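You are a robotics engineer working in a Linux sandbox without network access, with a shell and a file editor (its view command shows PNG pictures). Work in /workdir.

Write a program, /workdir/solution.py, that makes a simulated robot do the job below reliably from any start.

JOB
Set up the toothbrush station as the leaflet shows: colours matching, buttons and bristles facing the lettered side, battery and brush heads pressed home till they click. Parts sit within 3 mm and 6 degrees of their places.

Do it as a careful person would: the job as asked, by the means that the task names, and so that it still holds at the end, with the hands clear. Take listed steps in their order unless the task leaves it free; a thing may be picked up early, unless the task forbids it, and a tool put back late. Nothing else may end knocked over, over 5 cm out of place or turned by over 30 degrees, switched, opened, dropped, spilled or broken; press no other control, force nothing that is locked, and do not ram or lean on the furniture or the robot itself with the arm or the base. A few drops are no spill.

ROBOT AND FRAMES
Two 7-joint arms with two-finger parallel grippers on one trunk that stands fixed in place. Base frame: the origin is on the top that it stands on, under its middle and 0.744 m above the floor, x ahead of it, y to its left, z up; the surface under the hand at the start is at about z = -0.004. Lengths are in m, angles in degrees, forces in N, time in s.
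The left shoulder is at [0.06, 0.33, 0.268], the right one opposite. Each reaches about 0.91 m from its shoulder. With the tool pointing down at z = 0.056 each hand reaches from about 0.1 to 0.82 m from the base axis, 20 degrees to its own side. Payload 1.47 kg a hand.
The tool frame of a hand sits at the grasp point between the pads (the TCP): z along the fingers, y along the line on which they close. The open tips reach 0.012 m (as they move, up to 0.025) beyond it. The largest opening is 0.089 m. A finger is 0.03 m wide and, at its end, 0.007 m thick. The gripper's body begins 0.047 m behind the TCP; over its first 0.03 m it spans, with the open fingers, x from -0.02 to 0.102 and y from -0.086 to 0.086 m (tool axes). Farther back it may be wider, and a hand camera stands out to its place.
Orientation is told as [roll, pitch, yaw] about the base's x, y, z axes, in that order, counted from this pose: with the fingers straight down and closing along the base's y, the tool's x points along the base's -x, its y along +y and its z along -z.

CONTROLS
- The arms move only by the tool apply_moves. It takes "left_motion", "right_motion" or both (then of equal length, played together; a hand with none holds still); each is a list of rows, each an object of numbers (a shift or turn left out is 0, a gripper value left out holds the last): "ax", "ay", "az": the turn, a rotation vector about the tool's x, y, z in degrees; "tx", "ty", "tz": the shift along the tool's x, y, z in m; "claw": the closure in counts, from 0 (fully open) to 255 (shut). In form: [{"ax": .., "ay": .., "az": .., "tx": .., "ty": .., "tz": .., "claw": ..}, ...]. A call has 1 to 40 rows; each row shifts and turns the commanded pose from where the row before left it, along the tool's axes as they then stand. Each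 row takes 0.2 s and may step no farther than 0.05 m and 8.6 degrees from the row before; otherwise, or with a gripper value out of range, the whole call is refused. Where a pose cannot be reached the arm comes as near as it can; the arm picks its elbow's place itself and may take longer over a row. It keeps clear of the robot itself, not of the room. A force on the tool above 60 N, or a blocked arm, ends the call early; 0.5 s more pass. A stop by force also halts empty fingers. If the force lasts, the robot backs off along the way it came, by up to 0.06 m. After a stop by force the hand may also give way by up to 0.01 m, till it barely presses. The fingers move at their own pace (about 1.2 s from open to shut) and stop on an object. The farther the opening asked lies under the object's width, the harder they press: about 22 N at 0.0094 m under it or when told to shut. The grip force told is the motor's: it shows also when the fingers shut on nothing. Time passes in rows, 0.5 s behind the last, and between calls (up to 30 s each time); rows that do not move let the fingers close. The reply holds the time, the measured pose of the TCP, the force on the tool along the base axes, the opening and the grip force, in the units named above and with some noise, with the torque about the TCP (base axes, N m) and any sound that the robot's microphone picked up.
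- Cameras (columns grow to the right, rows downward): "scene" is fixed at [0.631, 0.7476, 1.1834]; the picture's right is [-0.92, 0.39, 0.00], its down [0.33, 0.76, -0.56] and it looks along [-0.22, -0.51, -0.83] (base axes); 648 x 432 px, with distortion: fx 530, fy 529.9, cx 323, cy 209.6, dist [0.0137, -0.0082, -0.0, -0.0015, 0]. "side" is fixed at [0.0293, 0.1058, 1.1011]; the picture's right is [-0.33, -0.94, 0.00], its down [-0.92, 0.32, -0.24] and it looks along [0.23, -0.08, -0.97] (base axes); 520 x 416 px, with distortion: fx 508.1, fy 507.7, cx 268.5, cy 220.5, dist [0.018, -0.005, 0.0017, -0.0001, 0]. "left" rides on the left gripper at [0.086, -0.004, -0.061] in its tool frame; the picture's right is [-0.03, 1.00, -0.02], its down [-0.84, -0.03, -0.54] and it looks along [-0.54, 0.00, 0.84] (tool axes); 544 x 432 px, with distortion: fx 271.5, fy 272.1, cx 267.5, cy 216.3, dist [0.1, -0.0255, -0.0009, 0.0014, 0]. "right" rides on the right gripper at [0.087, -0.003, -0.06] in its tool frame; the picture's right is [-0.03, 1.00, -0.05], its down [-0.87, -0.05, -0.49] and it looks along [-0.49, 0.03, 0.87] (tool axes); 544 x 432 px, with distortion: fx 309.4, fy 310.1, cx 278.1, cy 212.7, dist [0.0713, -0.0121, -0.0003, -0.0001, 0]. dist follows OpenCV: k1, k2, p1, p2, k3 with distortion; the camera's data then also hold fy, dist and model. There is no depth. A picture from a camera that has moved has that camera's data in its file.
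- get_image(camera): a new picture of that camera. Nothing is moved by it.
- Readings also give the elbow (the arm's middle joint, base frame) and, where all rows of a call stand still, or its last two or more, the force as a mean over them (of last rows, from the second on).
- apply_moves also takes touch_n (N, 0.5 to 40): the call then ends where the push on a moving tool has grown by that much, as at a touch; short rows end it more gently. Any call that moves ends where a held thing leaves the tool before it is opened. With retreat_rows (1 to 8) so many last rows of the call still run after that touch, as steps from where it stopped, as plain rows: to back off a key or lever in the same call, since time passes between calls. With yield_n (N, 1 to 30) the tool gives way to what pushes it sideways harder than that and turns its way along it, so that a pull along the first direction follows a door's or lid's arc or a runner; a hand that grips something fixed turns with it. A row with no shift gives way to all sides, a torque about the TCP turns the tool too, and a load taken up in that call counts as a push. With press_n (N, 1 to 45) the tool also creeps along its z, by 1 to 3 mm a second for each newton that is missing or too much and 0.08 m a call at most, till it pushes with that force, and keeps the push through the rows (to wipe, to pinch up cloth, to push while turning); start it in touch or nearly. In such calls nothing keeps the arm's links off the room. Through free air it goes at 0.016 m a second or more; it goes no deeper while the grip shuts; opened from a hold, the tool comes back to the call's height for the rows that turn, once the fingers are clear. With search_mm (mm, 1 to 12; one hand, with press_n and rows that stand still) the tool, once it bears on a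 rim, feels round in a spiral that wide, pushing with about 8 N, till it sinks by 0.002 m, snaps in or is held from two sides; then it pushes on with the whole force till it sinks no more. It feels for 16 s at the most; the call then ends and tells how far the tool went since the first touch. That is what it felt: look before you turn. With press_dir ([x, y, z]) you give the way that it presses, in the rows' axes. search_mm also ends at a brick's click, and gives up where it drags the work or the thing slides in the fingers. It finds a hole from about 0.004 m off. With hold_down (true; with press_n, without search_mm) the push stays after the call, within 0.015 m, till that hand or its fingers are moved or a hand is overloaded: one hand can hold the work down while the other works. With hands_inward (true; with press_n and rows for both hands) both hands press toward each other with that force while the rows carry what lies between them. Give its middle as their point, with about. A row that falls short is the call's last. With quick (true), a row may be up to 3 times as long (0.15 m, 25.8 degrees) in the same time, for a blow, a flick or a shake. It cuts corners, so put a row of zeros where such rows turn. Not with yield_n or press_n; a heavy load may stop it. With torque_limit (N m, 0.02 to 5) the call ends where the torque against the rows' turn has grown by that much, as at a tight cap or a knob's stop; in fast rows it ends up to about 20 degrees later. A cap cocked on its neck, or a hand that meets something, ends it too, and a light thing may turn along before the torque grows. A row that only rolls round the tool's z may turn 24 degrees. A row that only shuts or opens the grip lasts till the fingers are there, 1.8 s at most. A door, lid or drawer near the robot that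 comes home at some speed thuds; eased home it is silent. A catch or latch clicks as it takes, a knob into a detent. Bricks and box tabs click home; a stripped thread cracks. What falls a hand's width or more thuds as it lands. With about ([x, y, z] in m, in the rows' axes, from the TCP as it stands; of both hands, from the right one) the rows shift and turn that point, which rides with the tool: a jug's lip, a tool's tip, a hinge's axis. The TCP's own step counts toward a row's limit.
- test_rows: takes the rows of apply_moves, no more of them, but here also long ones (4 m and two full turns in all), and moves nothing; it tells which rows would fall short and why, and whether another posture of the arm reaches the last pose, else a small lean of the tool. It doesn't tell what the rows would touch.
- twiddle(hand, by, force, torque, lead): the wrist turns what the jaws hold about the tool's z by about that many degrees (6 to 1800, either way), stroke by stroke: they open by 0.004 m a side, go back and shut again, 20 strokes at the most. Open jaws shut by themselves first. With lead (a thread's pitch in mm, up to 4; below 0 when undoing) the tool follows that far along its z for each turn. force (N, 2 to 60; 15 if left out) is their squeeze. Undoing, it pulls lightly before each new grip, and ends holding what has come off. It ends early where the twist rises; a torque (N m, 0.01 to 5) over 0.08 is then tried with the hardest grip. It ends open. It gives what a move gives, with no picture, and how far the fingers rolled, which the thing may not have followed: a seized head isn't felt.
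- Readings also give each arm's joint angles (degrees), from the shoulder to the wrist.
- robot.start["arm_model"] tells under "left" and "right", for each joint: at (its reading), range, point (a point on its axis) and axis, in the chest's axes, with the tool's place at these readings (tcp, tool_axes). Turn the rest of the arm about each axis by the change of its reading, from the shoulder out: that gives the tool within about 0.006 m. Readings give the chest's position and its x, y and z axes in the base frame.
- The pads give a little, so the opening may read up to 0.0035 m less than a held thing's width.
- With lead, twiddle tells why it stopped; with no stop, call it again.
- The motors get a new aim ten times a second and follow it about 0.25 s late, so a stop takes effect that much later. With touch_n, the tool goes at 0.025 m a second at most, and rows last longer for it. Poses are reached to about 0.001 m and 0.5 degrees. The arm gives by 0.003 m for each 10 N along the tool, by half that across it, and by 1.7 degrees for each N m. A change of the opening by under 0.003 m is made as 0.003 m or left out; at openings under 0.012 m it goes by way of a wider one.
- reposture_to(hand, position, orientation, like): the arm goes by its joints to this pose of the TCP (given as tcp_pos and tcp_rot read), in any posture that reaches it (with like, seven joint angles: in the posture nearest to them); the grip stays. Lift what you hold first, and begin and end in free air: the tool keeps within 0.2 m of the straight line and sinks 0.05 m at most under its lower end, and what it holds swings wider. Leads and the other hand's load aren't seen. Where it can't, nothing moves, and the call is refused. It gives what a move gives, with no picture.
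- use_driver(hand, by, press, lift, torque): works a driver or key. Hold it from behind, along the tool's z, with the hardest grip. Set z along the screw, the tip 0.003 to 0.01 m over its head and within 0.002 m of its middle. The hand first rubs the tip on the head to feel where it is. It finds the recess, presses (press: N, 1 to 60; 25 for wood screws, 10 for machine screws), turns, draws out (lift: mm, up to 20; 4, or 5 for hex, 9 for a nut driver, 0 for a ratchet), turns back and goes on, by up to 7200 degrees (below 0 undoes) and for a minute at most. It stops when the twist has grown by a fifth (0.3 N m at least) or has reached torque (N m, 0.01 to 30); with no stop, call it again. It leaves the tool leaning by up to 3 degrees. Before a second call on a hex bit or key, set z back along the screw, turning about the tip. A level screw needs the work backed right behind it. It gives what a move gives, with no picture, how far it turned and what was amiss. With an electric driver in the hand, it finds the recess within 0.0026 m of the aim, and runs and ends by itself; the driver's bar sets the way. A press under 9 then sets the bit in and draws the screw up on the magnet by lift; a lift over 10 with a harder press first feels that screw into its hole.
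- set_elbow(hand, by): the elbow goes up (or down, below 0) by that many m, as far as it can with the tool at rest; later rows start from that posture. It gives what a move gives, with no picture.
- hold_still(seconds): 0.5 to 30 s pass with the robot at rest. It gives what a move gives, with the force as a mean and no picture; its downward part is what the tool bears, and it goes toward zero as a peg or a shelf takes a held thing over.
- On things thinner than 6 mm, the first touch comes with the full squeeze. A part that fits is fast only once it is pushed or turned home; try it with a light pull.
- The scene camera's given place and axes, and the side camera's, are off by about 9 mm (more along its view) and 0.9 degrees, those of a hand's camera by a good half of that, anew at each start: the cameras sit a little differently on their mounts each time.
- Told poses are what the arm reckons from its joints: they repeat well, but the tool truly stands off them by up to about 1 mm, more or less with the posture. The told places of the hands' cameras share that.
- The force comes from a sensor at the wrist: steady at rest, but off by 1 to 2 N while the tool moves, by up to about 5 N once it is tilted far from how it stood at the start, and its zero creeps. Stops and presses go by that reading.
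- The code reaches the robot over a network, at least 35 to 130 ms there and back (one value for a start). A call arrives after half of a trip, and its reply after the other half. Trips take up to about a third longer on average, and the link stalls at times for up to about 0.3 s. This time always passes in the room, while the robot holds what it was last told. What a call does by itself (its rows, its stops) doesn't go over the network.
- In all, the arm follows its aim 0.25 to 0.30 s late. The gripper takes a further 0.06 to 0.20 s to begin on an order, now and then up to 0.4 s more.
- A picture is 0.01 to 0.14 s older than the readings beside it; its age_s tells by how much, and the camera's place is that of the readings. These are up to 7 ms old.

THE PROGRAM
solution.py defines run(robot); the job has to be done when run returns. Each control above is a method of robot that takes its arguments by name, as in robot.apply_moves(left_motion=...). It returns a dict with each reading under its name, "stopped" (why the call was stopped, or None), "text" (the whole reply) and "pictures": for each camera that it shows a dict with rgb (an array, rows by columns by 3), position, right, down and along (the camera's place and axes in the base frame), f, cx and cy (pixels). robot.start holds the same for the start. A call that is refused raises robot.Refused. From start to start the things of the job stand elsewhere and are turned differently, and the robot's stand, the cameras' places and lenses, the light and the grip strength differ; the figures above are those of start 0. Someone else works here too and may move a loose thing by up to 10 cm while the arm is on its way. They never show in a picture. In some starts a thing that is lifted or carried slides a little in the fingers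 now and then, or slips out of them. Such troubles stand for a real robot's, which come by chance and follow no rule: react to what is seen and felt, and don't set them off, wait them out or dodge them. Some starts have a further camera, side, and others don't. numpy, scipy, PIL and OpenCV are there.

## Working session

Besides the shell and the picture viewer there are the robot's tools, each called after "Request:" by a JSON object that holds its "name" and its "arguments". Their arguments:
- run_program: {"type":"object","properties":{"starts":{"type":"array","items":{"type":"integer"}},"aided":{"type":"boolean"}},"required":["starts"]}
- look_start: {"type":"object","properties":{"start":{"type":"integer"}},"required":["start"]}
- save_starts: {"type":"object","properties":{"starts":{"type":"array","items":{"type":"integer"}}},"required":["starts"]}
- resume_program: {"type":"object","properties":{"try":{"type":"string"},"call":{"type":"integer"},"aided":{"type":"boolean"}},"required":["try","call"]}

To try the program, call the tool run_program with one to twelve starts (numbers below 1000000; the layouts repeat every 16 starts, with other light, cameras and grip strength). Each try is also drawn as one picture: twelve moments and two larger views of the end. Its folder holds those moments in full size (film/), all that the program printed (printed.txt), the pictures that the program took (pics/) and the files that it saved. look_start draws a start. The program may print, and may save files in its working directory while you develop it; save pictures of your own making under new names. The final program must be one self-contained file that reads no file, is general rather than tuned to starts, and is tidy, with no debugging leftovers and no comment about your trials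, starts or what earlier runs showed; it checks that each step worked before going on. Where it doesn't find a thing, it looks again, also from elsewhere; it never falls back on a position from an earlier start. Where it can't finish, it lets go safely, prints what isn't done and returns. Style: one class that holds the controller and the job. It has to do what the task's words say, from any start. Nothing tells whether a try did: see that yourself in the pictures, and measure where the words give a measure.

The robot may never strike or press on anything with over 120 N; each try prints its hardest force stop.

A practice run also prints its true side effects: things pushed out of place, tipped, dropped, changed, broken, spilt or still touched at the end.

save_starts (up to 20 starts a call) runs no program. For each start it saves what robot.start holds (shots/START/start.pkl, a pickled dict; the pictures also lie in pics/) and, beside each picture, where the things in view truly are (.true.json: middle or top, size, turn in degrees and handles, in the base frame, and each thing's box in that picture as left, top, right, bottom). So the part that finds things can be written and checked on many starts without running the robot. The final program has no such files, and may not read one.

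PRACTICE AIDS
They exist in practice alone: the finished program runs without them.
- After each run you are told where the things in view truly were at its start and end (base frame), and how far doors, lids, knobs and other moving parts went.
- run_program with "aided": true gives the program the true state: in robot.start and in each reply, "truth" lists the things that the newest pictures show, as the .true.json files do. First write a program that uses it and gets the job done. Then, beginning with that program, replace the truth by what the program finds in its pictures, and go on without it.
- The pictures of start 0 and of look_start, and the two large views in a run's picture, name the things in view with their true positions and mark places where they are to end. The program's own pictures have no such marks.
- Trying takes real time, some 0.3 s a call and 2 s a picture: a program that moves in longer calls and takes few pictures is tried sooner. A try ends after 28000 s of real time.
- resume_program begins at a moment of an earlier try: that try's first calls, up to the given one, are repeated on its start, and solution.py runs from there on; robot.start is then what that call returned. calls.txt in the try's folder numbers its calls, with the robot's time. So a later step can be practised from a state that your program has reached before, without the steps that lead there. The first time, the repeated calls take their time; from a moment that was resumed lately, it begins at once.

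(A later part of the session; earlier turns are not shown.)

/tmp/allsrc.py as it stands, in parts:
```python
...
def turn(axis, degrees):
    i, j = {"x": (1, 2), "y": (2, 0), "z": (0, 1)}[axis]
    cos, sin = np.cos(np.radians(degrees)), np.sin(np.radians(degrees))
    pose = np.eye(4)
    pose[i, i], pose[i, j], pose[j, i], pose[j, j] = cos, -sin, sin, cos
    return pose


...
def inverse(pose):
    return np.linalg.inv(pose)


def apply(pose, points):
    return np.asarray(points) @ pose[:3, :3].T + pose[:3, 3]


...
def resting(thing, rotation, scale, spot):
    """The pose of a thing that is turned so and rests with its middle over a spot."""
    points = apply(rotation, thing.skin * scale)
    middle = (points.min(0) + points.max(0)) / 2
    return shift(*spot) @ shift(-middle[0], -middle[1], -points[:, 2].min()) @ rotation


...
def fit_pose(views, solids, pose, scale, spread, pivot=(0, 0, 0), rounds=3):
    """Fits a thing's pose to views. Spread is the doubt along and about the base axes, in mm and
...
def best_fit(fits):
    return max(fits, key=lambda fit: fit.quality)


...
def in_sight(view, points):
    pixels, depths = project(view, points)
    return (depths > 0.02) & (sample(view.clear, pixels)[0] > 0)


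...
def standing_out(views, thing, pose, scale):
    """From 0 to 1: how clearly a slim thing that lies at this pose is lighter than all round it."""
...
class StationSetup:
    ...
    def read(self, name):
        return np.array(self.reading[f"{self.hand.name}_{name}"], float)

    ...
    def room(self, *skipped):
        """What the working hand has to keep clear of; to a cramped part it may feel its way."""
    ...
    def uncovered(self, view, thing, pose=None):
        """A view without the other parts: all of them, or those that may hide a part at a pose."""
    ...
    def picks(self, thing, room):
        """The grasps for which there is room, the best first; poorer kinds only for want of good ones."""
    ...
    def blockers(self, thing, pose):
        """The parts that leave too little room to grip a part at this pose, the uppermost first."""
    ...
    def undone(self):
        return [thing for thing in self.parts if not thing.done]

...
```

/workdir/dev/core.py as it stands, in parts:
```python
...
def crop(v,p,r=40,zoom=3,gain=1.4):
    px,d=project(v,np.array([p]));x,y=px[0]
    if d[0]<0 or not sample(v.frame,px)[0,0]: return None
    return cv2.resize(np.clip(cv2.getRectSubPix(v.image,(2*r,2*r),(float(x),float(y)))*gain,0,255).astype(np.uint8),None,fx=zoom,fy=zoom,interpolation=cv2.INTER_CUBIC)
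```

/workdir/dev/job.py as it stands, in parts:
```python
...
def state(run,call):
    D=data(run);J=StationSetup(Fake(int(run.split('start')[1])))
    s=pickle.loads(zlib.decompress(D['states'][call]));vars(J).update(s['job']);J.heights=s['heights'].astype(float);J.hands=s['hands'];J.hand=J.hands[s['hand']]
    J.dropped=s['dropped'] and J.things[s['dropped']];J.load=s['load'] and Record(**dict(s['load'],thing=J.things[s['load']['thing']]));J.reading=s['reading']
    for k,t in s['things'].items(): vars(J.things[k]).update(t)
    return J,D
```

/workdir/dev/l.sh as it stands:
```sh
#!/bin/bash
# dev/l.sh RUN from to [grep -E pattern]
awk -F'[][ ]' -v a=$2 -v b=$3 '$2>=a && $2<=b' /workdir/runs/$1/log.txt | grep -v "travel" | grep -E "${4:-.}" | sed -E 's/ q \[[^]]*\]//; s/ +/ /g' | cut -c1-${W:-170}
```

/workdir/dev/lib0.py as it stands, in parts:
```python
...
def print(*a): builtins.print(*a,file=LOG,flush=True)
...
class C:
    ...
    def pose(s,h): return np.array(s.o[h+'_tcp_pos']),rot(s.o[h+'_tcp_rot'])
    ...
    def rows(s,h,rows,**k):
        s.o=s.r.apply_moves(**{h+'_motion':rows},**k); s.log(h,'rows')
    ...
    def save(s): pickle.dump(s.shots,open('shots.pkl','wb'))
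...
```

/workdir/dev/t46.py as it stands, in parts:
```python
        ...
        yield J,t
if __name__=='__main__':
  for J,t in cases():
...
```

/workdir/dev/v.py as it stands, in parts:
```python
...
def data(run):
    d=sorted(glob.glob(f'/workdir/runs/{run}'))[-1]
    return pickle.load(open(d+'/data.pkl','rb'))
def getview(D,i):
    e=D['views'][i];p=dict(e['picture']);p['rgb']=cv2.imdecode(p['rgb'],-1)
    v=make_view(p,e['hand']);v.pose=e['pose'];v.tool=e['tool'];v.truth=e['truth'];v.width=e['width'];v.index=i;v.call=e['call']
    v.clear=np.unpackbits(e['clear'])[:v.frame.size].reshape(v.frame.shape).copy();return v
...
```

View /workdir/viz/v.png

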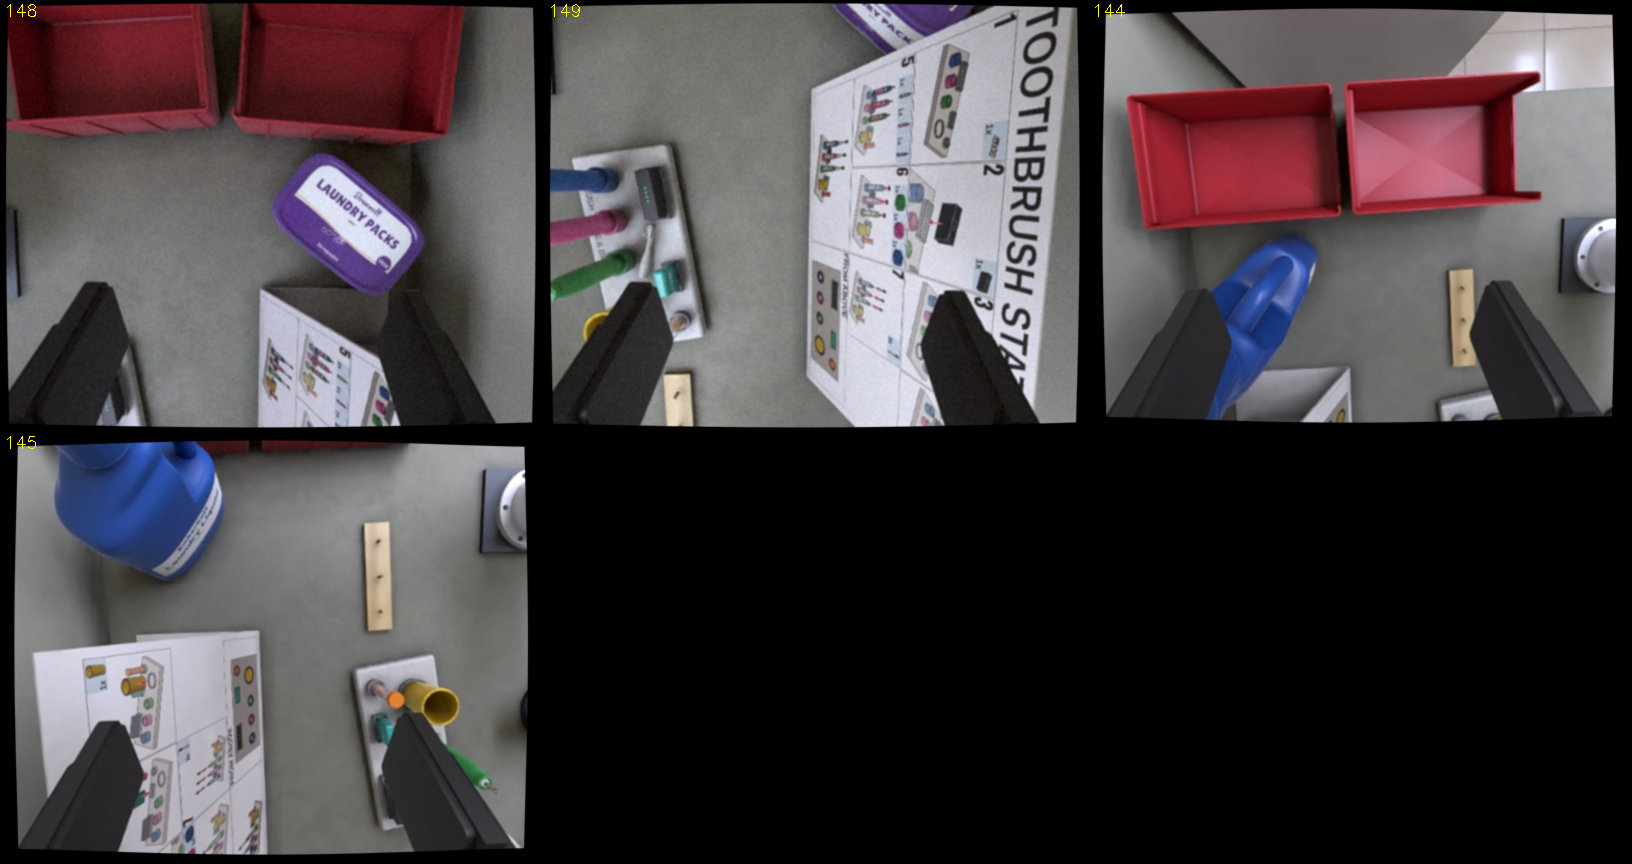

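```bash
cd /workdir && python - <<'EOF'
import re,glob
for f in sorted(glob.glob('runs/01[0-9]*/log.txt')):
    L=open(f).read().splitlines()
    for i,l in enumerate(L):
        if 'TROUBLE' in l and ('slipped' in l or 'slid' in l) and not any('chaos' in x for x in L[i-3:i]):
            g=[j for j in range(i) if 'gripped' in L[j]]
            n=sum(' . ' in x for x in L[g[-1]:i]) if g else -1
            print(f.split('/')[1],l[:110],'moves since grip',n)
EOF
W=240 dev/l.sh 019_start19 483 600 | grep -v "  fit \| \. apply . [0-9]* \[" | cut -c1-230 | head -60; grep -n "passed its limit" runs/019_start19/log.txt | cut -c1-250
```

```text
010_start0 [424 747] TROUBLE ['green handle'] it slipped out of the fingers persist>move_on>insert>travel>go>follow>arriv moves since grip 2
010_start1 [437 696] TROUBLE ['green collar'] it slipped out of the fingers persist>move_on>take>go>follow>arrived moves since grip 1
010_start3 [329 524] TROUBLE ['blue handle'] it slipped out of the fingers persist>move_on>insert>travel>go>follow>arrive moves since grip 2
010_start3 [506 784] TROUBLE ['pink collar'] it slipped out of the fingers persist>move_on>insert>lower>follow>arrived moves since grip 10
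010_start3 [747 1168] TROUBLE ["blue handle's head"] it slipped out of the fingers persist>move_on>insert>travel>go>follo moves since grip 2
010_start8 [677 1240] TROUBLE ['blue collar'] it slipped out of the fingers persist>move_on>insert>travel>go>follow>arriv moves since grip 2
012_start0 [128 230] TROUBLE the battery slipped out of the fingers attempt>step>move_on>take>go>follow>arrived moves since grip 1
012_start0 [154 274] TROUBLE the battery slipped out of the fingers attempt>step>move_on>insert>travel>go>follow>arrived moves since grip 2
013_start14 [414 671] TROUBLE the pink handle slipped out of the fingers attempt>step>free_hand>set_down>travel>go>follow> moves since grip 5
013_start3 [265 407] TROUBLE the blue handle slipped out of the fingers attempt>step>move_on>insert>travel>go>follow>arri moves since grip 2
013_start9 [529 850] TROUBLE the green collar slipped out of the fingers attempt>step>move_on>insert>travel>go>follow>arr moves since grip 3
013_start9 [659 1051] TROUBLE the blue handle's head slipped out of the fingers attempt>step>move_on>insert>travel>go>fol moves since grip 2
015_start10 [683 1184] TROUBLE the pink collar slipped out of the fingers attempt>step>move_on>insert>travel>go>follow>arr moves since grip 2
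015_start14 [559 914] TROUBLE the pink collar slipped out of the fingers attempt>step>move_on>insert>travel>go>follow>arri moves since grip 2
015_start3 [352 596] TROUBLE the pink handle slipped out of the fingers attempt>step>move_on>insert>travel>go>follow>arri moves since grip 2
015_start6 [137 238] TROUBLE the battery slid in the fingers attempt>step>move_on>set_aside>take>go>follow>arrived>check_ moves since grip 1
015_start6 [138 239] TROUBLE the battery slipped out of the fingers attempt>step>free_hand>go>follow>arrived>check_grip moves since grip 2
016_start16 [1545 2484] TROUBLE the blue handle's head slipped out of the fingers attempt>step>move_on>set_aside>take>go>f moves since grip 1
016_start23 [1690 2968] TROUBLE the green handle's head slipped out of the fingers attempt>step>move_on>set_aside>take>go> moves since grip 1
016_start28 [222 421] TROUBLE the battery slipped out of the fingers attempt>step>move_on>set_aside>set_down>travel>go>fol moves since grip 3
019_start29 [146 288] TROUBLE the battery slipped out of the fingers attempt>step>move_on>make_room>set_aside>set_down>tra moves since grip 3
[483 818] CHAOS blue collar 13 15
[483 823] STATE
[490 830] truth blue brush collar [0.409, 0.14, 0.021] -29.0 0
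[494 836] search blue collar [79, 80] 1.06 [0.41 0.1407 0.0272] yaw -116.1 lean 90.0
[494 836] fit 111 green collar [79, 80] q 0.57 sh 1.00 d [ 1.2 0.4 -0. ] [-0. 0. 0.] [ 0.2983 0.2567 -0.0025] yaw 0.0 lean 0.0
[494 836] search blue handle's head [79, 80] 1.05 None
[494 836] search pink handle's head [79, 80] 1.06 None
[494 836] search green handle's head [79, 80] 1.12 None
[496 836] PLAN pink handle cost 1.7 pitch 0 spin -60 open 0.043 [ 0.16 -0.08 -0.0027] yaw 149.0 lean 0.0
[500 870] fit 112 pink handle [81] q 0.71 sh 1.00 d [ 0.3 0.6 -0. ] [-0. 0. 0.5] [0.3721 0.1516 0.0184] yaw -170.5 lean 0.0
[501 874] . apply l 3 {'touch_n': 6} [0.3725, 0.1517, 0.1351] [-0.2, 0.0, -140.9] F [-0.5, 1.0, 1.1] w 0.0436 {'stops so far': '1, the hardest at 60 N'}
[502 875] gripped 0.0253 0.0224
[506 886] . apply l 4 {'touch_n': 6} [0.1606, -0.0796, 0.1583] [0.2, 0.2, 179.1] F [-0.4, 0.9, 0.3] w 0.0224 {'stops so far': '1, the hardest at 60 N'}
[507 886] truth pink toothbrush handle [0.16, -0.081, 0.118] 150.0 0
[507 886] fit 113 pink handle [82] q 0.72 sh 0.62 d [-0.2 -0.3 -0. ] [-0. 0. 0.8] [ 0.1605 -0.0803 0.0417] yaw 149.9 lean 0.3
[507 886] fit 114 pink handle [82] q 0.72 sh 0.62 d [-0.3 -0.2 0. ] [ 0.1 -0.1 0.7] [ 0.1604 -0.0803 0.0417] yaw 149.8 lean 0.2
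[507 886] fit 115 pink handle [82] q 0.72 sh 0.62 d [-0.2 -0.3 -0. ] [-0. 0. 0.8] [ 0.1605 -0.0803 0.0417] yaw 149.9 lean 0.3
[508 888] . apply l 2 {'touch_n': 4} [0.1611, -0.0794, 0.1258] [0.0, 0.0, 178.3] F [-0.5, 0.9, 0.3] w 0.0224 {'stops so far': '1, the hardest at 60 N'}
[509 891] . apply l 12 {'touch_n': 2.5} [0.1613, -0.0803, 0.1141] [0.0, 0.0, 178.3] F [-0.6, 1.2, 1.6] w 0.0224 {'stopped': "stopped in row 11 (left hand): TOUCH", 'stops so far': '1, the hardest at 60 N'}
[514 898] . repos l 0 [0.481, 0.1057, 0.2752] [0.1, -7.0, 158.3] F [-0.6, 0.9, 0.9] w 0.0356 {'stops so far': '1, the hardest at 60 N'}
[518 902] truth pink toothbrush handle [0.161, -0.081, 0.074] 149.0 0
[518 902] truth lid [0.685, -0.184, 0.263] -52.0 0
[522 905] search blue collar [83, 84] 1.42 [0.4087 0.1412 0.0184] yaw 0.0 lean 0.0
[522 905] fit 116 green collar [83, 84] q 0.51 sh 1.00 d [0. 1.3 0. ] [-0. -0. -0.] [ 0.2971 0.2576 -0.0025] yaw 0.0 lean 0.0
[522 905] search blue handle's head [83, 84] 1.05 None
[522 905] search pink handle's head [83, 84] 1.06 None
[522 905] search green handle's head [83, 84] 1.12 None
[522 905] TROUBLE there is no room to take the blue collar attempt>step>recover>make_room>set_aside
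[522 905] STATE
[531 936] search blue collar [85, 86] 1.3 [0.4089 0.1413 0.0184] yaw -0.0 lean 0.0
[531 936] fit 117 green collar [85, 86] q 0.40 sh 1.00 d [-0.1 1.1 0. ] [-0. -0. 0.] [ 0.2969 0.2575 -0.0025] yaw 0.0 lean 0.0
[531 936] search blue handle's head [85, 86] 1.05 None
[531 936] search pink handle's head [85, 86] 1.06 None
[531 936] search green handle's head [85, 86] 1.12 None
[533 936] PLAN blue handle cost 0.6 pitch 0 spin -15 open 0.043 [ 0.46 -0.04 -0.0027] yaw 169.2 lean 0.0
[537 971] fit 118 blue handle [87] q 0.71 sh 1.00 d [-0.1 0.4 -0. ] [ 0. 0. -0.5] [0.4277 0.1606 0.0184] yaw -171.3 lean 0.0
[538 975] . apply l 3 {'touch_n': 6} [0.4278, 0.1606, 0.1353] [0.1, 0.1, -96.5] F [-1.0, 0.6, 0.4] w 0.0436 {'stops so far': '1, the hardest at 60 N'}
[539 977] gripped 0.0253 0.0224
[543 987] . apply l 4 {'touch_n': 6} [0.4602, -0.0406, 0.1588] [-0.1, 0.1, -115.9] F [-1.1, 1.2, -0.6] w 0.0224 {'stops so far': '1, the hardest at 60 N'}
[544 987] truth blue toothbrush handle [0.46, -0.041, 0.118] 170.0 0
[544 987] fit 119 blue handle [88] q 0.65 sh 0.61 d [-0. -0.5 0. ] [ 0. -0. 1.3] [ 0.4601 -0.0409 0.0422] yaw 170.4 lean 0.1
[544 987] fit 120 blue handle [88] q 0.70 sh 0.60 d [0.2 0.3 1.8] [-0.2 0.1 1.1] [ 0.4603 -0.04 0.044 ] yaw 170.2 lean 0.3
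[544 987] fit 121 blue handle [88] q 0.64 sh 0.61 d [-0.1 -0.7 0. ] [ 0. -0. 1.2] [ 0.46 -0.041 0.0422] yaw 170.3 lean 0.1
[545 990] . apply l 2 {'touch_n': 4} [0.4597, -0.0396, 0.126] [-0.1, -0.3, -117.2] F [-0.6, 1.2, 0.1] w 0.0224 {'stops so far': '1, the hardest at 60 N'}
[546 992] . apply l 12 {'touch_n': 2.5} [0.4604, -0.0401, 0.1143] [-0.1, -0.3, -117.1] F [-1.0, 0.9, 0.6] w 0.0224 {'stopped': "stopped in row 11 (left hand): TOUCH", 'stops so far': '1, the hardest at 60 N'}
[553 1000] truth blue toothbrush handle [0.46, -0.041, 0.074] 168.0 0
[553 1000] truth lid [0.615, 0.498, 0.108] -128.0 0
[557 1005] search blue collar [89, 90] 1.27 [0.4092 0.1412 0.0184] yaw 0.0 lean 0.0
[557 1005] fit 122 blue handle [89, 90] q 0.71 sh 0.63 d [-0.6 -0.2 -0. ] [-0. 0. 0.] [ 0.4593 -0.0413 -0.0023] yaw 169.2 lean 0.3
[557 1005] fit 123 green collar [89, 90] q 0.64 sh 2.00 d [ 1.3 0.3 -0. ] [-0. 0. 0.] [ 0.2983 0.2567 -0.0025] yaw 0.0 lean 0.0
[557 1005] search blue handle's head [89, 90] 1.05 None
[557 1005] search pink handle's head [89, 90] 1.06 None
[557 1005] search green handle's head [89, 90] 1.12 None
[559 1005] PLAN blue collar cost 11.0 pitch 0 spin 135 open 0.036 [ 0.24 -0.04 -0.0027] yaw -40.0 lean 0.0
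[563 1039] fit 124 blue collar [91] q 0.25 sh 1.00 d [ 0.2 -0.1 0. ] [-0. -0. 0.] [0.4094 0.1411 0.0184] yaw 0.0 lean 0.0
[563 1039] TROUBLE the blue collar is no longer where it was attempt>step>recover>make_room>set_aside>take>seize
[563 1039] STATE
[574 1051] search blue collar [92, 93] 1.25 [0.4089 0.1409 0.0184] yaw 0.0 lean 0.0
[574 1051] fit 125 blue handle [92, 93] q 0.97 sh 0.07 d [-0.2 0. 0. ] [ 0. 0. -0.] [ 0.4597 -0.0411 -0.0023] yaw 169.2 lean 0.3
[574 1051] fit 126 green collar [92, 93] q 0.64 sh 2.00 d [ 1.1 0.3 -0. ] [-0. -0. -0.] [ 0.2982 0.2567 -0.0025] yaw 0.0 lean 0.0
246:[220 371]     . apply r 1  [0.4119, 0.0905, 0.0737] [0.3, 0.3, -130.7] F [-0.4, 0.0, 1.3] w 0.0 q [ 39  26  12 109  -8  45   6] {'stopped': 'stopped in row 1 (right hand): the force on the tool passed its limit at 60 N (the readings are from afte
```

```bash
cd /workdir && W=200 dev/l.sh 019_start19 188 232 | grep -v "fit " | cut -c1-200 | head -50; echo; W=220 dev/l.sh 019_start18 738 850 'PLAN|TROUBLE|touch_n.: 6|truth brush|search blue' | cut -c1-220 | head -40
```

```text
[188 334] . apply r 1 [0.4041, 0.0892, 0.0568] [-0.9, 16.5, -171.2] F [-1.7, -4.6, 31.8] w 0.0208 
[188 334] PRESS False [-1. -4. 30.] [ 0.2 -0.4 -5.1]
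[189 335] . apply r 1 [0.4046, 0.0896, 0.0578] [-0.1, 15.4, -170.9] F [2.0, -0.4, 1.6] w 0.0208 
[190 336] . apply r 1 [0.4035, 0.0893, 0.0569] [0.1, 14.7, -170.9] F [-0.1, 0.3, -0.2] w 0.034 
[191 337] . apply r 1 [0.4035, 0.0894, 0.0902] [0.1, 14.7, -170.9] F [-0.3, 0.1, -0.2] w 0.034 
[194 340] . apply r 6 [0.4095, 0.0895, 0.1234] [-0.2, -7.0, -150.7] F [-0.2, 0.4, 0.0] w 0.034 
[195 342] . apply r 1 [0.4089, 0.0893, 0.1226] [-0.2, -7.0, -150.7] F [-0.4, 0.4, 0.2] w 0.0888 
[196 342] truth battery pack [0.411, 0.09, 0.039] 9.0 1
[199 346] . apply r 10 [0.4124, 0.0889, 0.1225] [-0.2, -6.9, -90.6] F [-0.1, 0.4, 0.0] w 0.0888 
[200 346] CHECK battery 0.85 [-0.8 0.6 3.6] 2.2 -0.5
[203 350] . apply r 5 [0.4049, 0.1117, 0.1551] [-0.1, -7.0, -70.7] F [-0.4, 0.7, -0.1] w 0.0888 
[207 355] . apply r 10 [0.4251, 0.1057, 0.1551] [0.1, -7.1, -130.8] F [-0.3, 0.2, 0.2] w 0.0888 
[208 355] CHECK battery 0.86 [-0.8 0.5 3.4] 2.6 -0.7
[210 358] . apply r 4 [0.4114, 0.0906, 0.1052] [0.1, -0.2, -130.7] F [-0.3, 0.4, 0.0] w 0.0888 
[211 360] . apply r 1 [0.4114, 0.0907, 0.105] [0.1, -0.2, -130.7] F [-0.1, 0.5, 0.1] w 0.0 
[212 364] . apply r 22 {'touch_n': 3} [0.4117, 0.0913, 0.0787] [0.1, -0.2, -130.7] F [-0.3, 0.3, 0.6] w 0.0 {'stopped': "stopped in row 21 (right hand): TOUCH"}
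[213 365] . apply r 1 [0.4117, 0.0914, 0.0787] [0.1, -0.2, -130.7] F [-2.0, -1.7, 5.8] w 0.0 
[214 366] . apply r 1 [0.4117, 0.0914, 0.0787] [0.2, -0.1, -130.7] F [-2.7, -2.3, 10.3] w 0.0 
[215 367] . apply r 1 [0.4117, 0.0915, 0.0786] [0.2, 0.0, -130.7] F [-3.4, -2.5, 14.4] w 0.0 
[216 368] . apply r 1 [0.4118, 0.0915, 0.0785] [0.2, -0.1, -130.7] F [-5.2, -5.0, 19.9] w 0.0 
[217 368] . apply r 1 [0.4112, 0.0912, 0.0782] [0.3, 0.3, -130.7] F [-3.9, -4.1, 23.3] w 0.0 
[218 369] . apply r 1 [0.4112, 0.0912, 0.0779] [0.3, 0.3, -130.6] F [-6.3, -5.1, 27.1] w 0.0 
[219 370] . apply r 1 [0.4113, 0.0913, 0.0775] [0.2, 0.4, -130.6] F [-7.3, -6.2, 32.0] w 0.0 
[220 371] . apply r 1 [0.4119, 0.0905, 0.0737] [0.3, 0.3, -130.7] F [-0.4, 0.0, 1.3] w 0.0 {'stopped': 'stopped in row 1 (right hand): the force on the tool passed its limit at 60 N (the readings are 
[220 371] PRESS True [-0. -0. 1.] [ 1. -0.6 -1.7]
[221 372] . apply r 1 [0.4116, 0.0914, 0.0736] [0.4, -0.1, -130.7] F [-0.1, 0.7, 0.3] w 0.0 {'stops so far': '1, the hardest at 60 N'}
[222 373] . apply r 1 [0.4107, 0.0902, 0.1047] [-0.2, 0.2, -130.7] F [0.0, 0.5, 0.1] w 0.0 {'stops so far': '1, the hardest at 60 N'}
[225 376] . apply r 5 [0.411, 0.0886, 0.1228] [0.0, -6.9, -110.7] F [0.0, 0.5, 0.0] w 0.0 {'stops so far': '1, the hardest at 60 N'}
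[226 378] . apply r 1 [0.411, 0.0885, 0.1226] [0.0, -6.9, -110.7] F [-0.2, 0.5, -0.3] w 0.0888 {'stops so far': '1, the hardest at 60 N'}
[227 378] truth battery pack [0.411, 0.09, 0.034] 9.0 0
[230 382] . apply r 10 [0.4131, 0.09, 0.1231] [0.1, -7.1, -50.6] F [-0.1, 0.8, -0.1] w 0.0888 {'stops so far': '1, the hardest at 60 N'}
[231 382] CHECK battery 0.9 [-0.5 0.6 -1.5] 2.8 -0.4
[231 382] STATE

[739 1396] PLAN blue handle's head cost 0.2 pitch 0 spin 0 open 0.028 [0.2022 0.1338 0.1485] yaw -52.9 lean 0.0
[746 1410] . apply r 2 {'touch_n': 6} [0.3581, -0.1863, 0.0956] [0.1, -0.2, -12.1] F [0.3, 0.3, 1.5] w 0.0276 {'stopped': "stopped in row 2 (right hand): TOUCH"}
[746 1410] TROUBLE the hand was stopped on its way attempt>step>move_on>take>seize>go
[757 1421] search blue handle's head [121, 122] 1.1 [ 0.3631 -0.1585 0.0053] yaw -89.5 lean 0.0
[759 1421] PLAN blue handle's head cost 0.2 pitch 0 spin 0 open 0.028 [0.2022 0.1338 0.1485] yaw -52.9 lean 0.0
[764 1431] . apply r 2 {'touch_n': 6} [0.365, -0.1584, 0.0954] [0.2, -0.5, -1.1] F [0.4, 0.4, 2.1] w 0.0276 {'stopped': "stopped in row 2 (right hand): TOUCH"}
[764 1431] TROUBLE the hand was stopped on its way attempt>step>move_on>take>seize>go
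[775 1448] search blue handle's head [124, 125] 1.08 [ 0.3573 -0.1865 0.0053] yaw -101.5 lean 0.0
[781 1448] PLAN blue handle's head cost 1.7 pitch 0 spin -180 open 0.028 [0.2022 0.1338 0.1485] yaw -52.9 lean 0.0
[788 1465] . apply r 2 {'touch_n': 6} [0.3585, -0.1843, 0.0957] [0.0, 0.1, 167.6] F [0.6, 0.5, 1.3] w 0.0281 {'stopped': "stopped in row 2 (right hand): TOUCH"}
[788 1465] TROUBLE the hand was stopped on its way attempt>step>move_on>take>seize>go
[799 1479] search blue handle's head [127, 128] 1.07 [ 0.3632 -0.1587 0.0053] yaw -93.6 lean 0.0
[801 1479] PLAN blue handle's head cost 1.7 pitch 0 spin -180 open 0.028 [0.2022 0.1338 0.1485] yaw -52.9 lean 0.0
[806 1494] . apply r 2 {'touch_n': 6} [0.3641, -0.1568, 0.0956] [0.2, 0.1, 176.7] F [0.4, 0.7, 1.9] w 0.0281 {'stopped': "stopped in row 2 (right hand): TOUCH"}
[806 1494] TROUBLE the hand was stopped on its way attempt>step>move_on>take>seize>go
[817 1514] search blue handle's head [130, 131] 1.06 [ 0.3575 -0.1865 0.0053] yaw -105.4 lean 0.0
[819 1514] PLAN blue handle's head cost 2.5 pitch 15 spin -180 open 0.028 [0.2022 0.1338 0.1485] yaw -52.9 lean 0.0
[824 1529] . apply r 2 {'touch_n': 6} [0.3528, -0.1834, 0.0953] [-0.1, 15.1, 165.7] F [0.7, 0.2, 2.5] w 0.0281 {'stopped': "stopped in row 2 (right hand): TOUCH"}
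[824 1529] TROUBLE the hand was stopped on its way attempt>step>move_on>take>seize>go
[835 1542] search blue handle's head [133, 134] 1.08 [ 0.3633 -0.1584 0.0053] yaw -91.5 lean 0.0
[837 1542] PLAN blue handle's head cost 2.1 pitch -15 spin -180 open 0.028 [0.2022 0.1338 0.1485] yaw -52.9 lean 0.0
[842 1556] . apply r 2 {'touch_n': 6} [0.3689, -0.1575, 0.0818] [0.1, -15.0, 178.4] F [0.6, 0.3, 0.4] w 0.0276 
```

```bash
cd /workdir && grep "search.*head" runs/019_start18/log.txt | sed 's/\[0, 1, 2, 3.*13\]/ALL/' | awk -F'[[ ]' '$2<760' | cut -c1-150 | grep -v None | head -30; W=170 dev/l.sh 019_start18 730 758 'head' | cut -c1-170
```

```text
[66 83] search blue handle's head ALL 0.98 [ 0.3633 -0.1574  0.0056] yaw -92.5 lean 0.0
[66 83] search pink handle's head ALL 0.95 [ 0.3574 -0.1856  0.0056] yaw -102.0 lean 0.0
[114 199] search blue handle's head [22, 23] 1.09 [ 0.3631 -0.1583  0.0053] yaw -91.4 lean 0.0
[114 199] search green handle's head [22, 23] 0.99 [ 0.3575 -0.2261  0.0053] yaw -76.3 lean 0.0
[122 208] search pink handle's head [24, 25] 1.05 [ 0.357  -0.1865  0.0053] yaw -106.0 lean 0.0
[131 224] search green handle's head [26, 27] 1.12 [ 0.3583 -0.2265  0.0053] yaw -81.8 lean 0.0
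[443 820] search pink handle's head [73, 74] 1.08 [0.2366 0.1414 0.0283] yaw -64.3 lean 0.4
[737 1396] search blue handle's head [118, 119] 1.11 [ 0.3571 -0.1866  0.0053] yaw -100.4 lean 0.0
[757 1421] search blue handle's head [121, 122] 1.1 [ 0.3631 -0.1585  0.0053] yaw -89.5 lean 0.0
[737 1396] search blue handle's head [118, 119] 1.11 [ 0.3571 -0.1866 0.0053] yaw -100.4 lean 0.0
[737 1396] search pink handle's head [118, 119] 1.08 None
[737 1396] fit 192 green handle's head [118, 119] q 0.76 sh 2.00 d [-0.7 0.1 0. ] [-0. 0. 0.] [ 0.3575 -0.2264 0.0053] yaw -81.8 lean 0.0
[739 1396] PLAN blue handle's head cost 0.2 pitch 0 spin 0 open 0.028 [0.2022 0.1338 0.1485] yaw -52.9 lean 0.0
[745 1408] fit 193 blue handle's head [120] q 0.83 sh 1.00 d [-0. 0.3 0. ] [-0. -0. -1.5] [ 0.3571 -0.1863 0.0053] yaw -101.9 lean 0.0
[757 1421] search blue handle's head [121, 122] 1.1 [ 0.3631 -0.1585 0.0053] yaw -89.5 lean 0.0
[757 1421] search pink handle's head [121, 122] 1.08 None
[757 1421] fit 194 green handle's head [121, 122] q 0.64 sh 2.00 d [-0.8 0.2 0. ] [-0. 0. 0.] [ 0.3575 -0.2263 0.0053] yaw -81.8 lean 0.0
```

```bash
cd /workdir && for r in 18 31; do grep "search.*head\|truth brush head\|CHAOS.*head\|TROUBLE" runs/019_start$r/log.txt | awk -F'[[ ]' '$2>750' | grep -v "stopped on" | cut -c1-140 | sed -n '8,34p' ; echo; done
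```

```text
[817 1514] search pink handle's head [130, 131] 1.08 None
[835 1542] search blue handle's head [133, 134] 1.08 [ 0.3633 -0.1584  0.0053] yaw -91.5 lean 0.0
[835 1542] search pink handle's head [133, 134] 1.08 None
[846 1558] CHAOS blue handle's head 13 14
[846 1564] TROUBLE the blue handle's head slipped out of the fingers attempt>step>move_on>insert>travel>go>follow>arrived>check_grip
[853 1574]    truth brush head [0.252, 0.113, 0.02] -140.0 91
[941 1770] search blue handle's head [148, 149] 0.85 None
[949 1791] search blue handle's head [150, 151] 0.85 None
[957 1826] search blue handle's head [152, 153] 0.85 None
[987 1892] search blue handle's head [154, 155, 156, 157, 158, 159, 160, 161] 1.01 [ 0.3595 -0.1856  0.0053] yaw -92.3 lean 0.0
[997 1935] search blue handle's head [162, 163] 1.09 [ 0.3576 -0.1867  0.0053] yaw -104.8 lean 0.0
[997 1935] search pink handle's head [162, 163] 1.08 None
[1076 2064] search blue handle's head [179, 180] 1.07 [ 0.3574 -0.1865  0.0053] yaw -104.3 lean 0.0
[1076 2064] search pink handle's head [179, 180] 1.08 None
[1089 2094]    truth brush head [0.201, 0.131, 0.213] -52.0 0
[1107 2115]    truth brush head [0.2, 0.133, 0.184] -52.0 0
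[1125 2148] search pink handle's head [185, 186] 0.9 [0.2782 0.0354 0.0435] yaw 1.1 lean 1.7
[1135 2159] search pink handle's head [187, 188] 0.85 None
[1143 2165] search pink handle's head [189, 190] 0.88 [0.1728 0.1849 0.0053] yaw -151.1 lean 0.0
[1152 2183] search pink handle's head [191, 192] 0.86 [0.2023 0.0834 0.0275] yaw 95.6 lean 0.0
[1162 2194] search pink handle's head [193, 194] 0.85 None
[1170 2204] search pink handle's head [195, 196] 0.85 None
[1178 2212] search pink handle's head [197, 198] 0.85 None
[1208 2250] search pink handle's head [199, 200, 201, 202, 203, 204, 205, 206] 0.87 [ 0.7186  0.253  -0.0039] yaw -31.1 lean 0.0
[1222 2274] search pink handle's head [207, 208] 0.85 None
[1230 2282] search pink handle's head [209, 210] 0.85 None
[1241 2301] search pink handle's head [211, 212] 0.85 None

[818 1445] search blue handle's head [141, 142] 0.85 None
[828 1479] search blue handle's head [143, 144] 0.85 None
[838 1521] search blue handle's head [145, 146] 0.85 None
[868 1572] search blue handle's head [147, 148, 149, 150, 151, 152, 153, 154] 0.96 [0.2804 0.2005 0.0421] yaw -125.8 lean 3.0
[880 1620] search blue handle's head [155, 156] 0.85 None
[890 1654] search blue handle's head [157, 158] 0.87 [0.258  0.2067 0.0206] yaw 41.3 lean 7.8
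[900 1685] search blue handle's head [159, 160] 0.95 [0.2875 0.0839 0.0358] yaw -92.6 lean 0.0
[908 1707] search blue handle's head [161, 162] 0.85 None
[916 1729] search blue handle's head [163, 164] 0.85 None
[924 1755] search blue handle's head [165, 166] 0.85 None
[924 1755] TROUBLE the blue handle's head is not in sight attempt>step>recover>locate
[955 1807] search blue handle's head [167, 168, 169, 170, 171, 172, 173, 174] 1.1 [ 0.2176 -0.6702  0.0033] yaw -16.9 lean 0.0
[965 1842] search blue handle's head [175, 176] 0.85 None
[973 1848] search blue handle's head [177, 178] 0.85 None
[981 1856] search blue handle's head [179, 180] 0.85 None
[981 1856] TROUBLE the blue handle's head is not in sight attempt>step>recover>locate
[1012 1894] search blue handle's head [181, 182, 183, 184, 185, 186, 187, 188] 1.05 [ 0.214  -0.6474 -0.006 ] yaw 129.5 lean 0.0
[1024 1933] search blue handle's head [189, 190] 0.85 None
[1032 1940] search blue handle's head [191, 192] 0.85 None
[1040 1950] search blue handle's head [193, 194] 0.85 None
[1040 1950] TROUBLE the blue handle's head is not in sight attempt>step>recover>locate
[1073 1994] search blue handle's head [195, 196, 197, 198, 199, 200, 201, 202] 0.9 [ 0.5706  0.182  -0.006 ] yaw -84.3 lean 0.0
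[1084 2036] search blue handle's head [203, 204] 0.85 None
[1092 2055] search blue handle's head [205, 206] 0.85 None
[1100 2085] search blue handle's head [207, 208] 0.85 None
[1100 2085] TROUBLE the blue handle's head is not in sight attempt>step>recover>locate
[1131 2142] search blue handle's head [209, 210, 211, 212, 213, 214, 215, 216] 0.88 [0.311  0.1629 0.0144] yaw -119.6 lean 0.0
```

```bash
cd /workdir/dev && cat > t52.py <<'EOF'
from job import *
core.note=lambda *a:None
DECKED=(('019_start18',853,(0.252,0.113,0.02)),('019_start22',833,(0.274,0.053,0.02)),('019_start31',770,(0.302,0.171,0.02)))
if __name__=='__main__':
  ims=[]
  for run,call,c in DECKED:
    D=data(run);c=np.array(c);rows=[]
    for i,v in enumerate(D['views']):
        if v['call']>call and len(rows)<40:
            V=getview(D,i);d=np.linalg.norm(V.pose[:3,3]-c)
            if in_sight(V,c[None])[0]: rows.append((d,i))
    for d,i in sorted(rows)[:20:2]:
        V=getview(D,i);r=int(0.065*V.lens[0,0]/d);im=cv2.resize(crop(V,c,r,3,1.2),(300,300));cv2.putText(im,f'{i} {d:.2f}',(2,14),0,.5,(255,255,0));ims.append(im)
  from PIL import Image
  Image.fromarray(np.vstack([np.hstack(ims[k:k+5]) for k in range(0,30,5)])).save('/workdir/viz/v.png')
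EOF
python t52.py
```

```text
Traceback (most recent call last):
  File "/workdir/dev/t52.py", line 15, in <module>
    Image.fromarray(np.vstack([np.hstack(ims[k:k+5]) for k in range(0,30,5)])).save('/workdir/viz/v.png')
                    ~~~~~~~~~^^^^^^^^^^^^^^^^^^^^^^^^^^^^^^^^^^^^^^^^^^^^^^^^
ValueError: all the input array dimensions except for the concatenation axis must match exactly, but along dimension 1, the array at index 0 has size 1500 and the array at index 5 has size 300
```

View /workdir/viz/v.png

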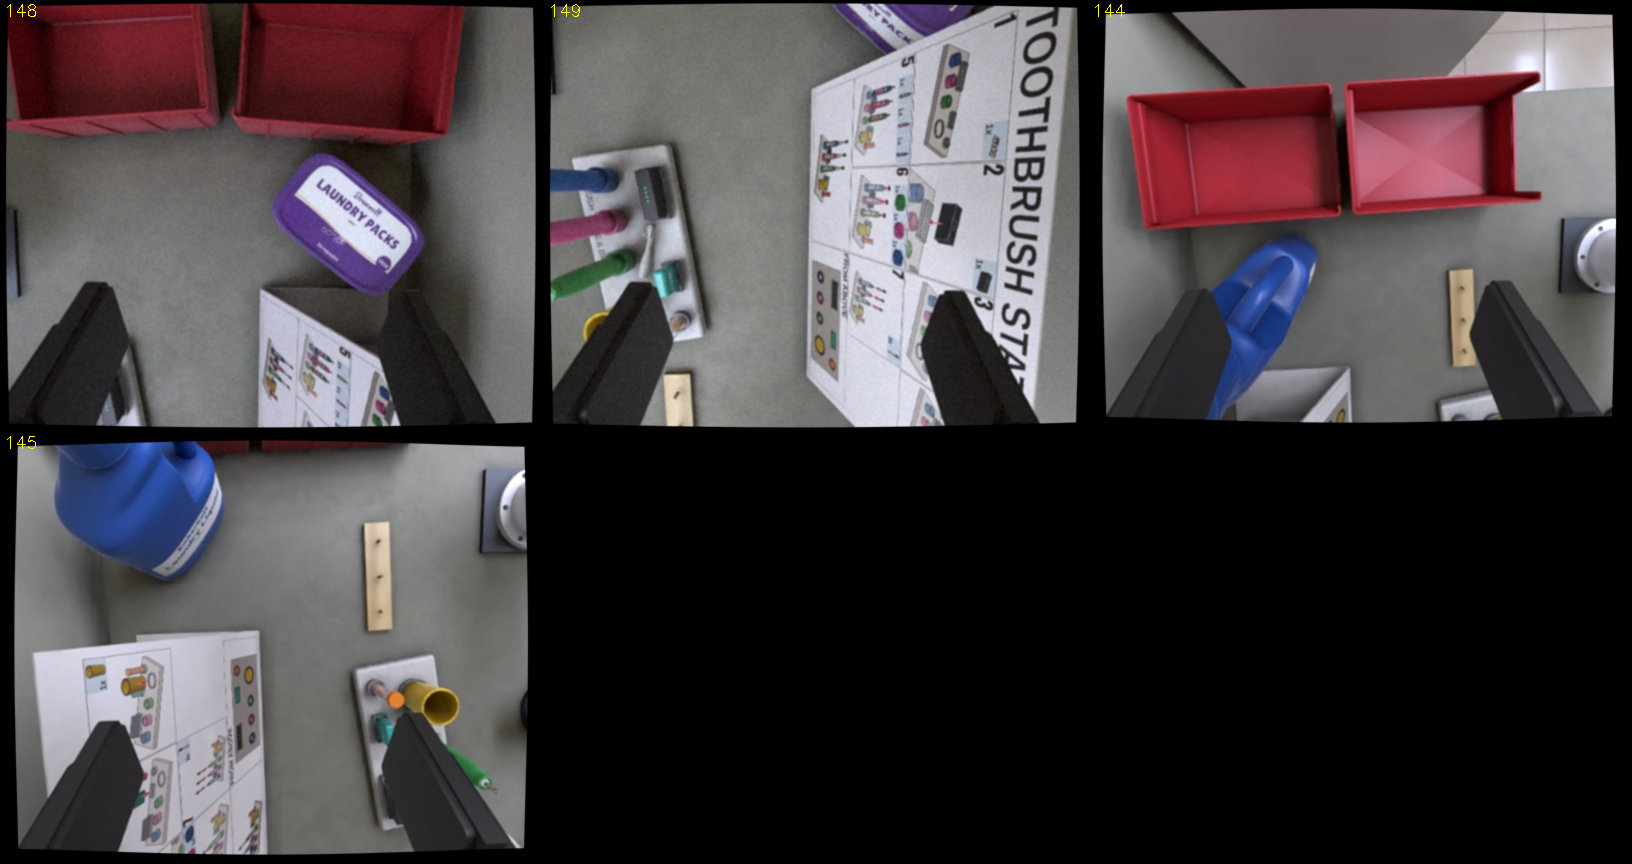

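```bash
cd /workdir/dev && sed -i 's/^  from PIL import Image/  from PIL import Image;ims+=[ims[0]*0]*(30-len(ims))/; s/(300,300)/(260,260)/' t52.py && python t52.py && echo ok
```

```text
ok
```

View /workdir/viz/v.png

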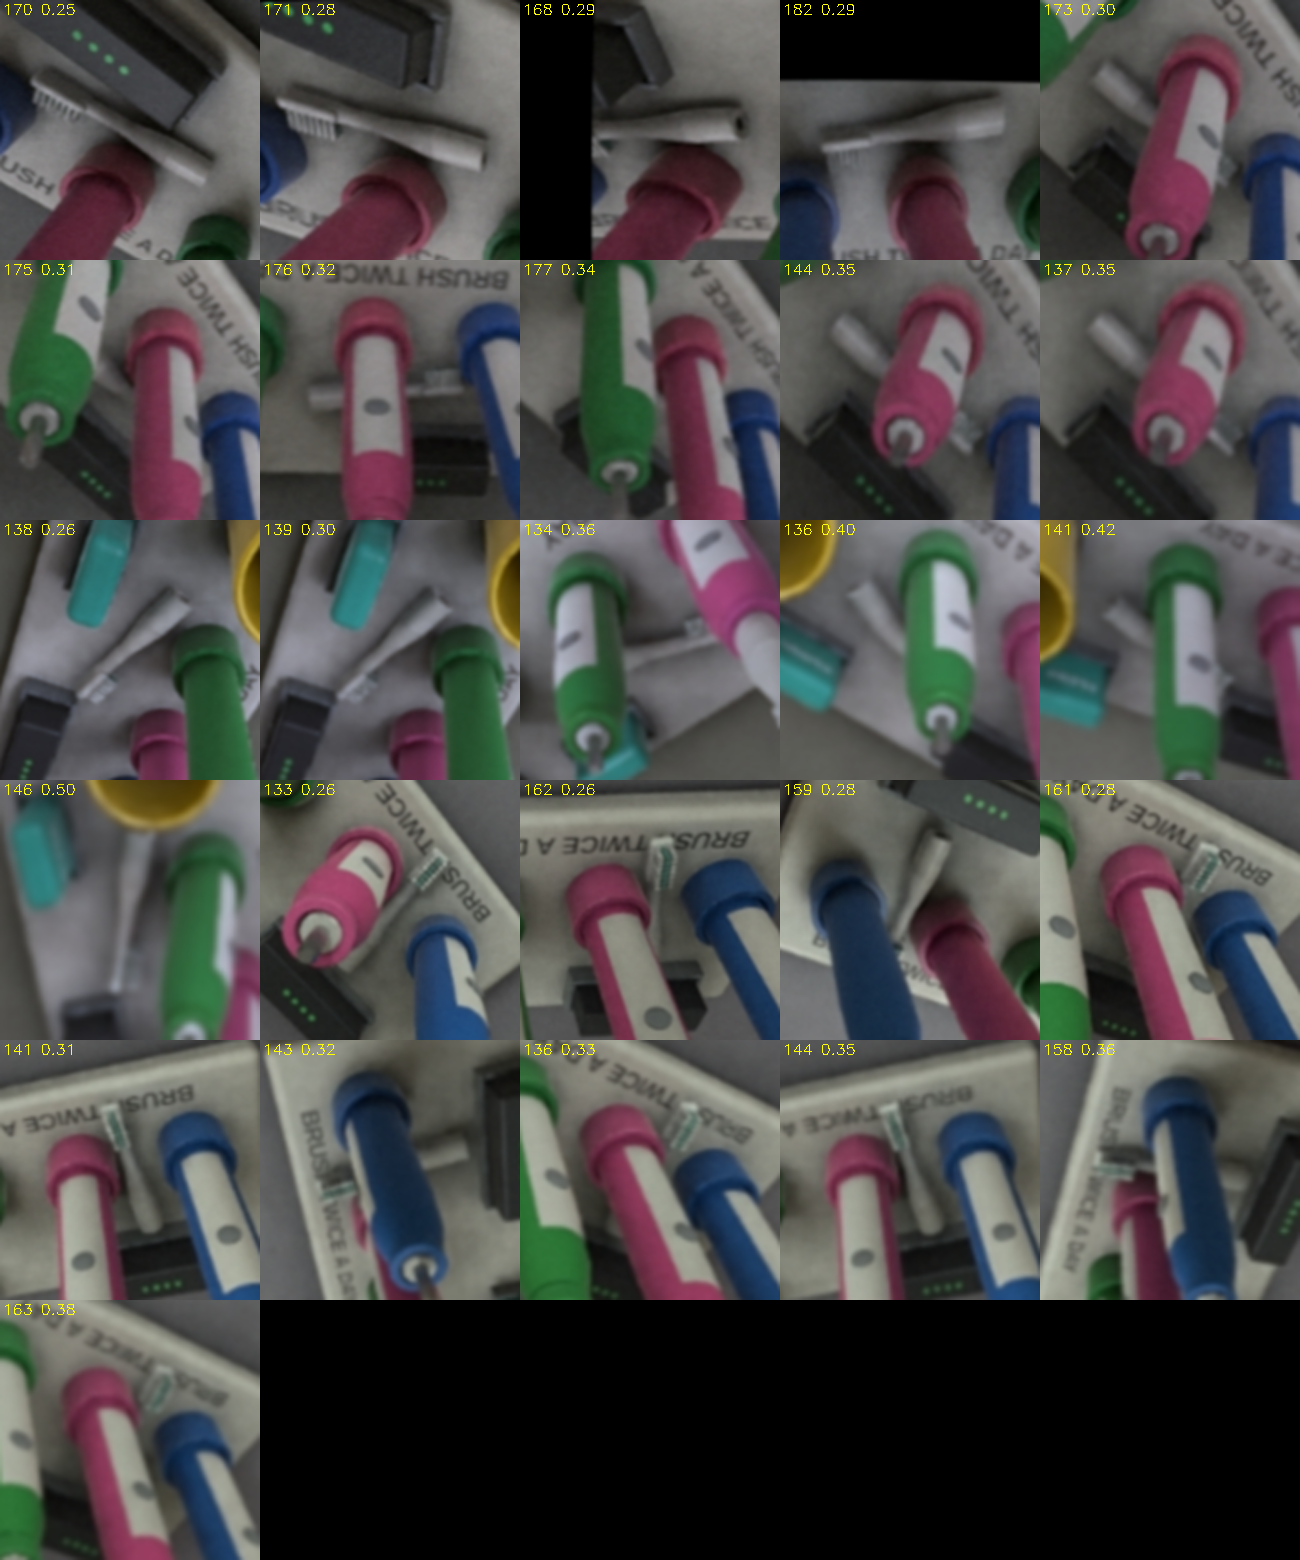

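```bash
cd /workdir/dev && cat > t53.py <<'EOF'
from t52 import *
GOOD={'019_start18':[170,171,182],'019_start22':[138,139,149],'019_start31':[141,159,162,133]}
def decked():
  for run,call,c in DECKED:
    D=data(run);J,D=state(run,max(k for k in D['states'] if k<=call));t=J.dropped or J.undone()[0];J.use=lambda name,J=J:setattr(J,'hand',J.hands[name])
    t.pose=None;V=[J.uncovered(getview(D,i),t) for i in GOOD[run]]
    f=best_fit(fit_pose(V,t.solids,resting(t,turn('z',y)@turn('x',-90)@turn('z',r),J.scale,(c[0],c[1],J.level+.022*J.scale)),J.scale,(2,2,0,0,0,5),(0,0,.04)) for y in range(0,360,10) for r in (90,-90,0))
    t.pose=f.pose
    yield run,J,D,t,V,f
if __name__=='__main__':
  out={}
  for run,J,D,t,V,f in decked():
    out[run]=f.pose;B=lambda p:(apply(inverse(J.base.pose),apply(f.pose,p))*1000/J.scale).round()
    print(run,t.name,round(f.quality,2),B((0,0,0)),B((0,0,.078)),'standing out',round(standing_out(V,t,f.pose,J.scale),2))
    for J.hand in J.hands.values():
        p=J.picks(t,J.room(t));print('   ',J.hand.name,[(round(x.cost,1),x.pitch,round(x.hold,3),round(x.width,3)) for x in p[:3]])
    print('   ',[b.name for b in J.blockers(t,t.pose)],flush=True)
  pickle.dump(out,open('decked.pkl','wb'))
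EOF
python t53.py 2>&1 | sed 's/np.float64//g'
```

```text
019_start18 blue handle's head 0.74 [-19.  10.  29.] [-103.    1.   29.] standing out 0.0
    left []
    right []
    ['blue collar', 'blue handle', 'pink collar', 'pink handle']
019_start22 green handle's head 0.62 [40.  1. 29.] [-37.  31.  29.] standing out 0.39
    left [((15.2), 42, (0.055), (0.014)), ((15.6), 53, (0.045), (0.015)), ((15.7), 42, (0.055), (0.014))]
    right [((14.3), 42, (0.055), (0.014)), ((14.8), 42, (0.055), (0.014))]
    []
019_start31 blue handle's head 0.64 [-81.  22.  29.] [-70. -61.  29.] standing out 0.0
    left []
    right []
    ['blue collar', 'blue handle', 'pink collar', 'pink handle']
```

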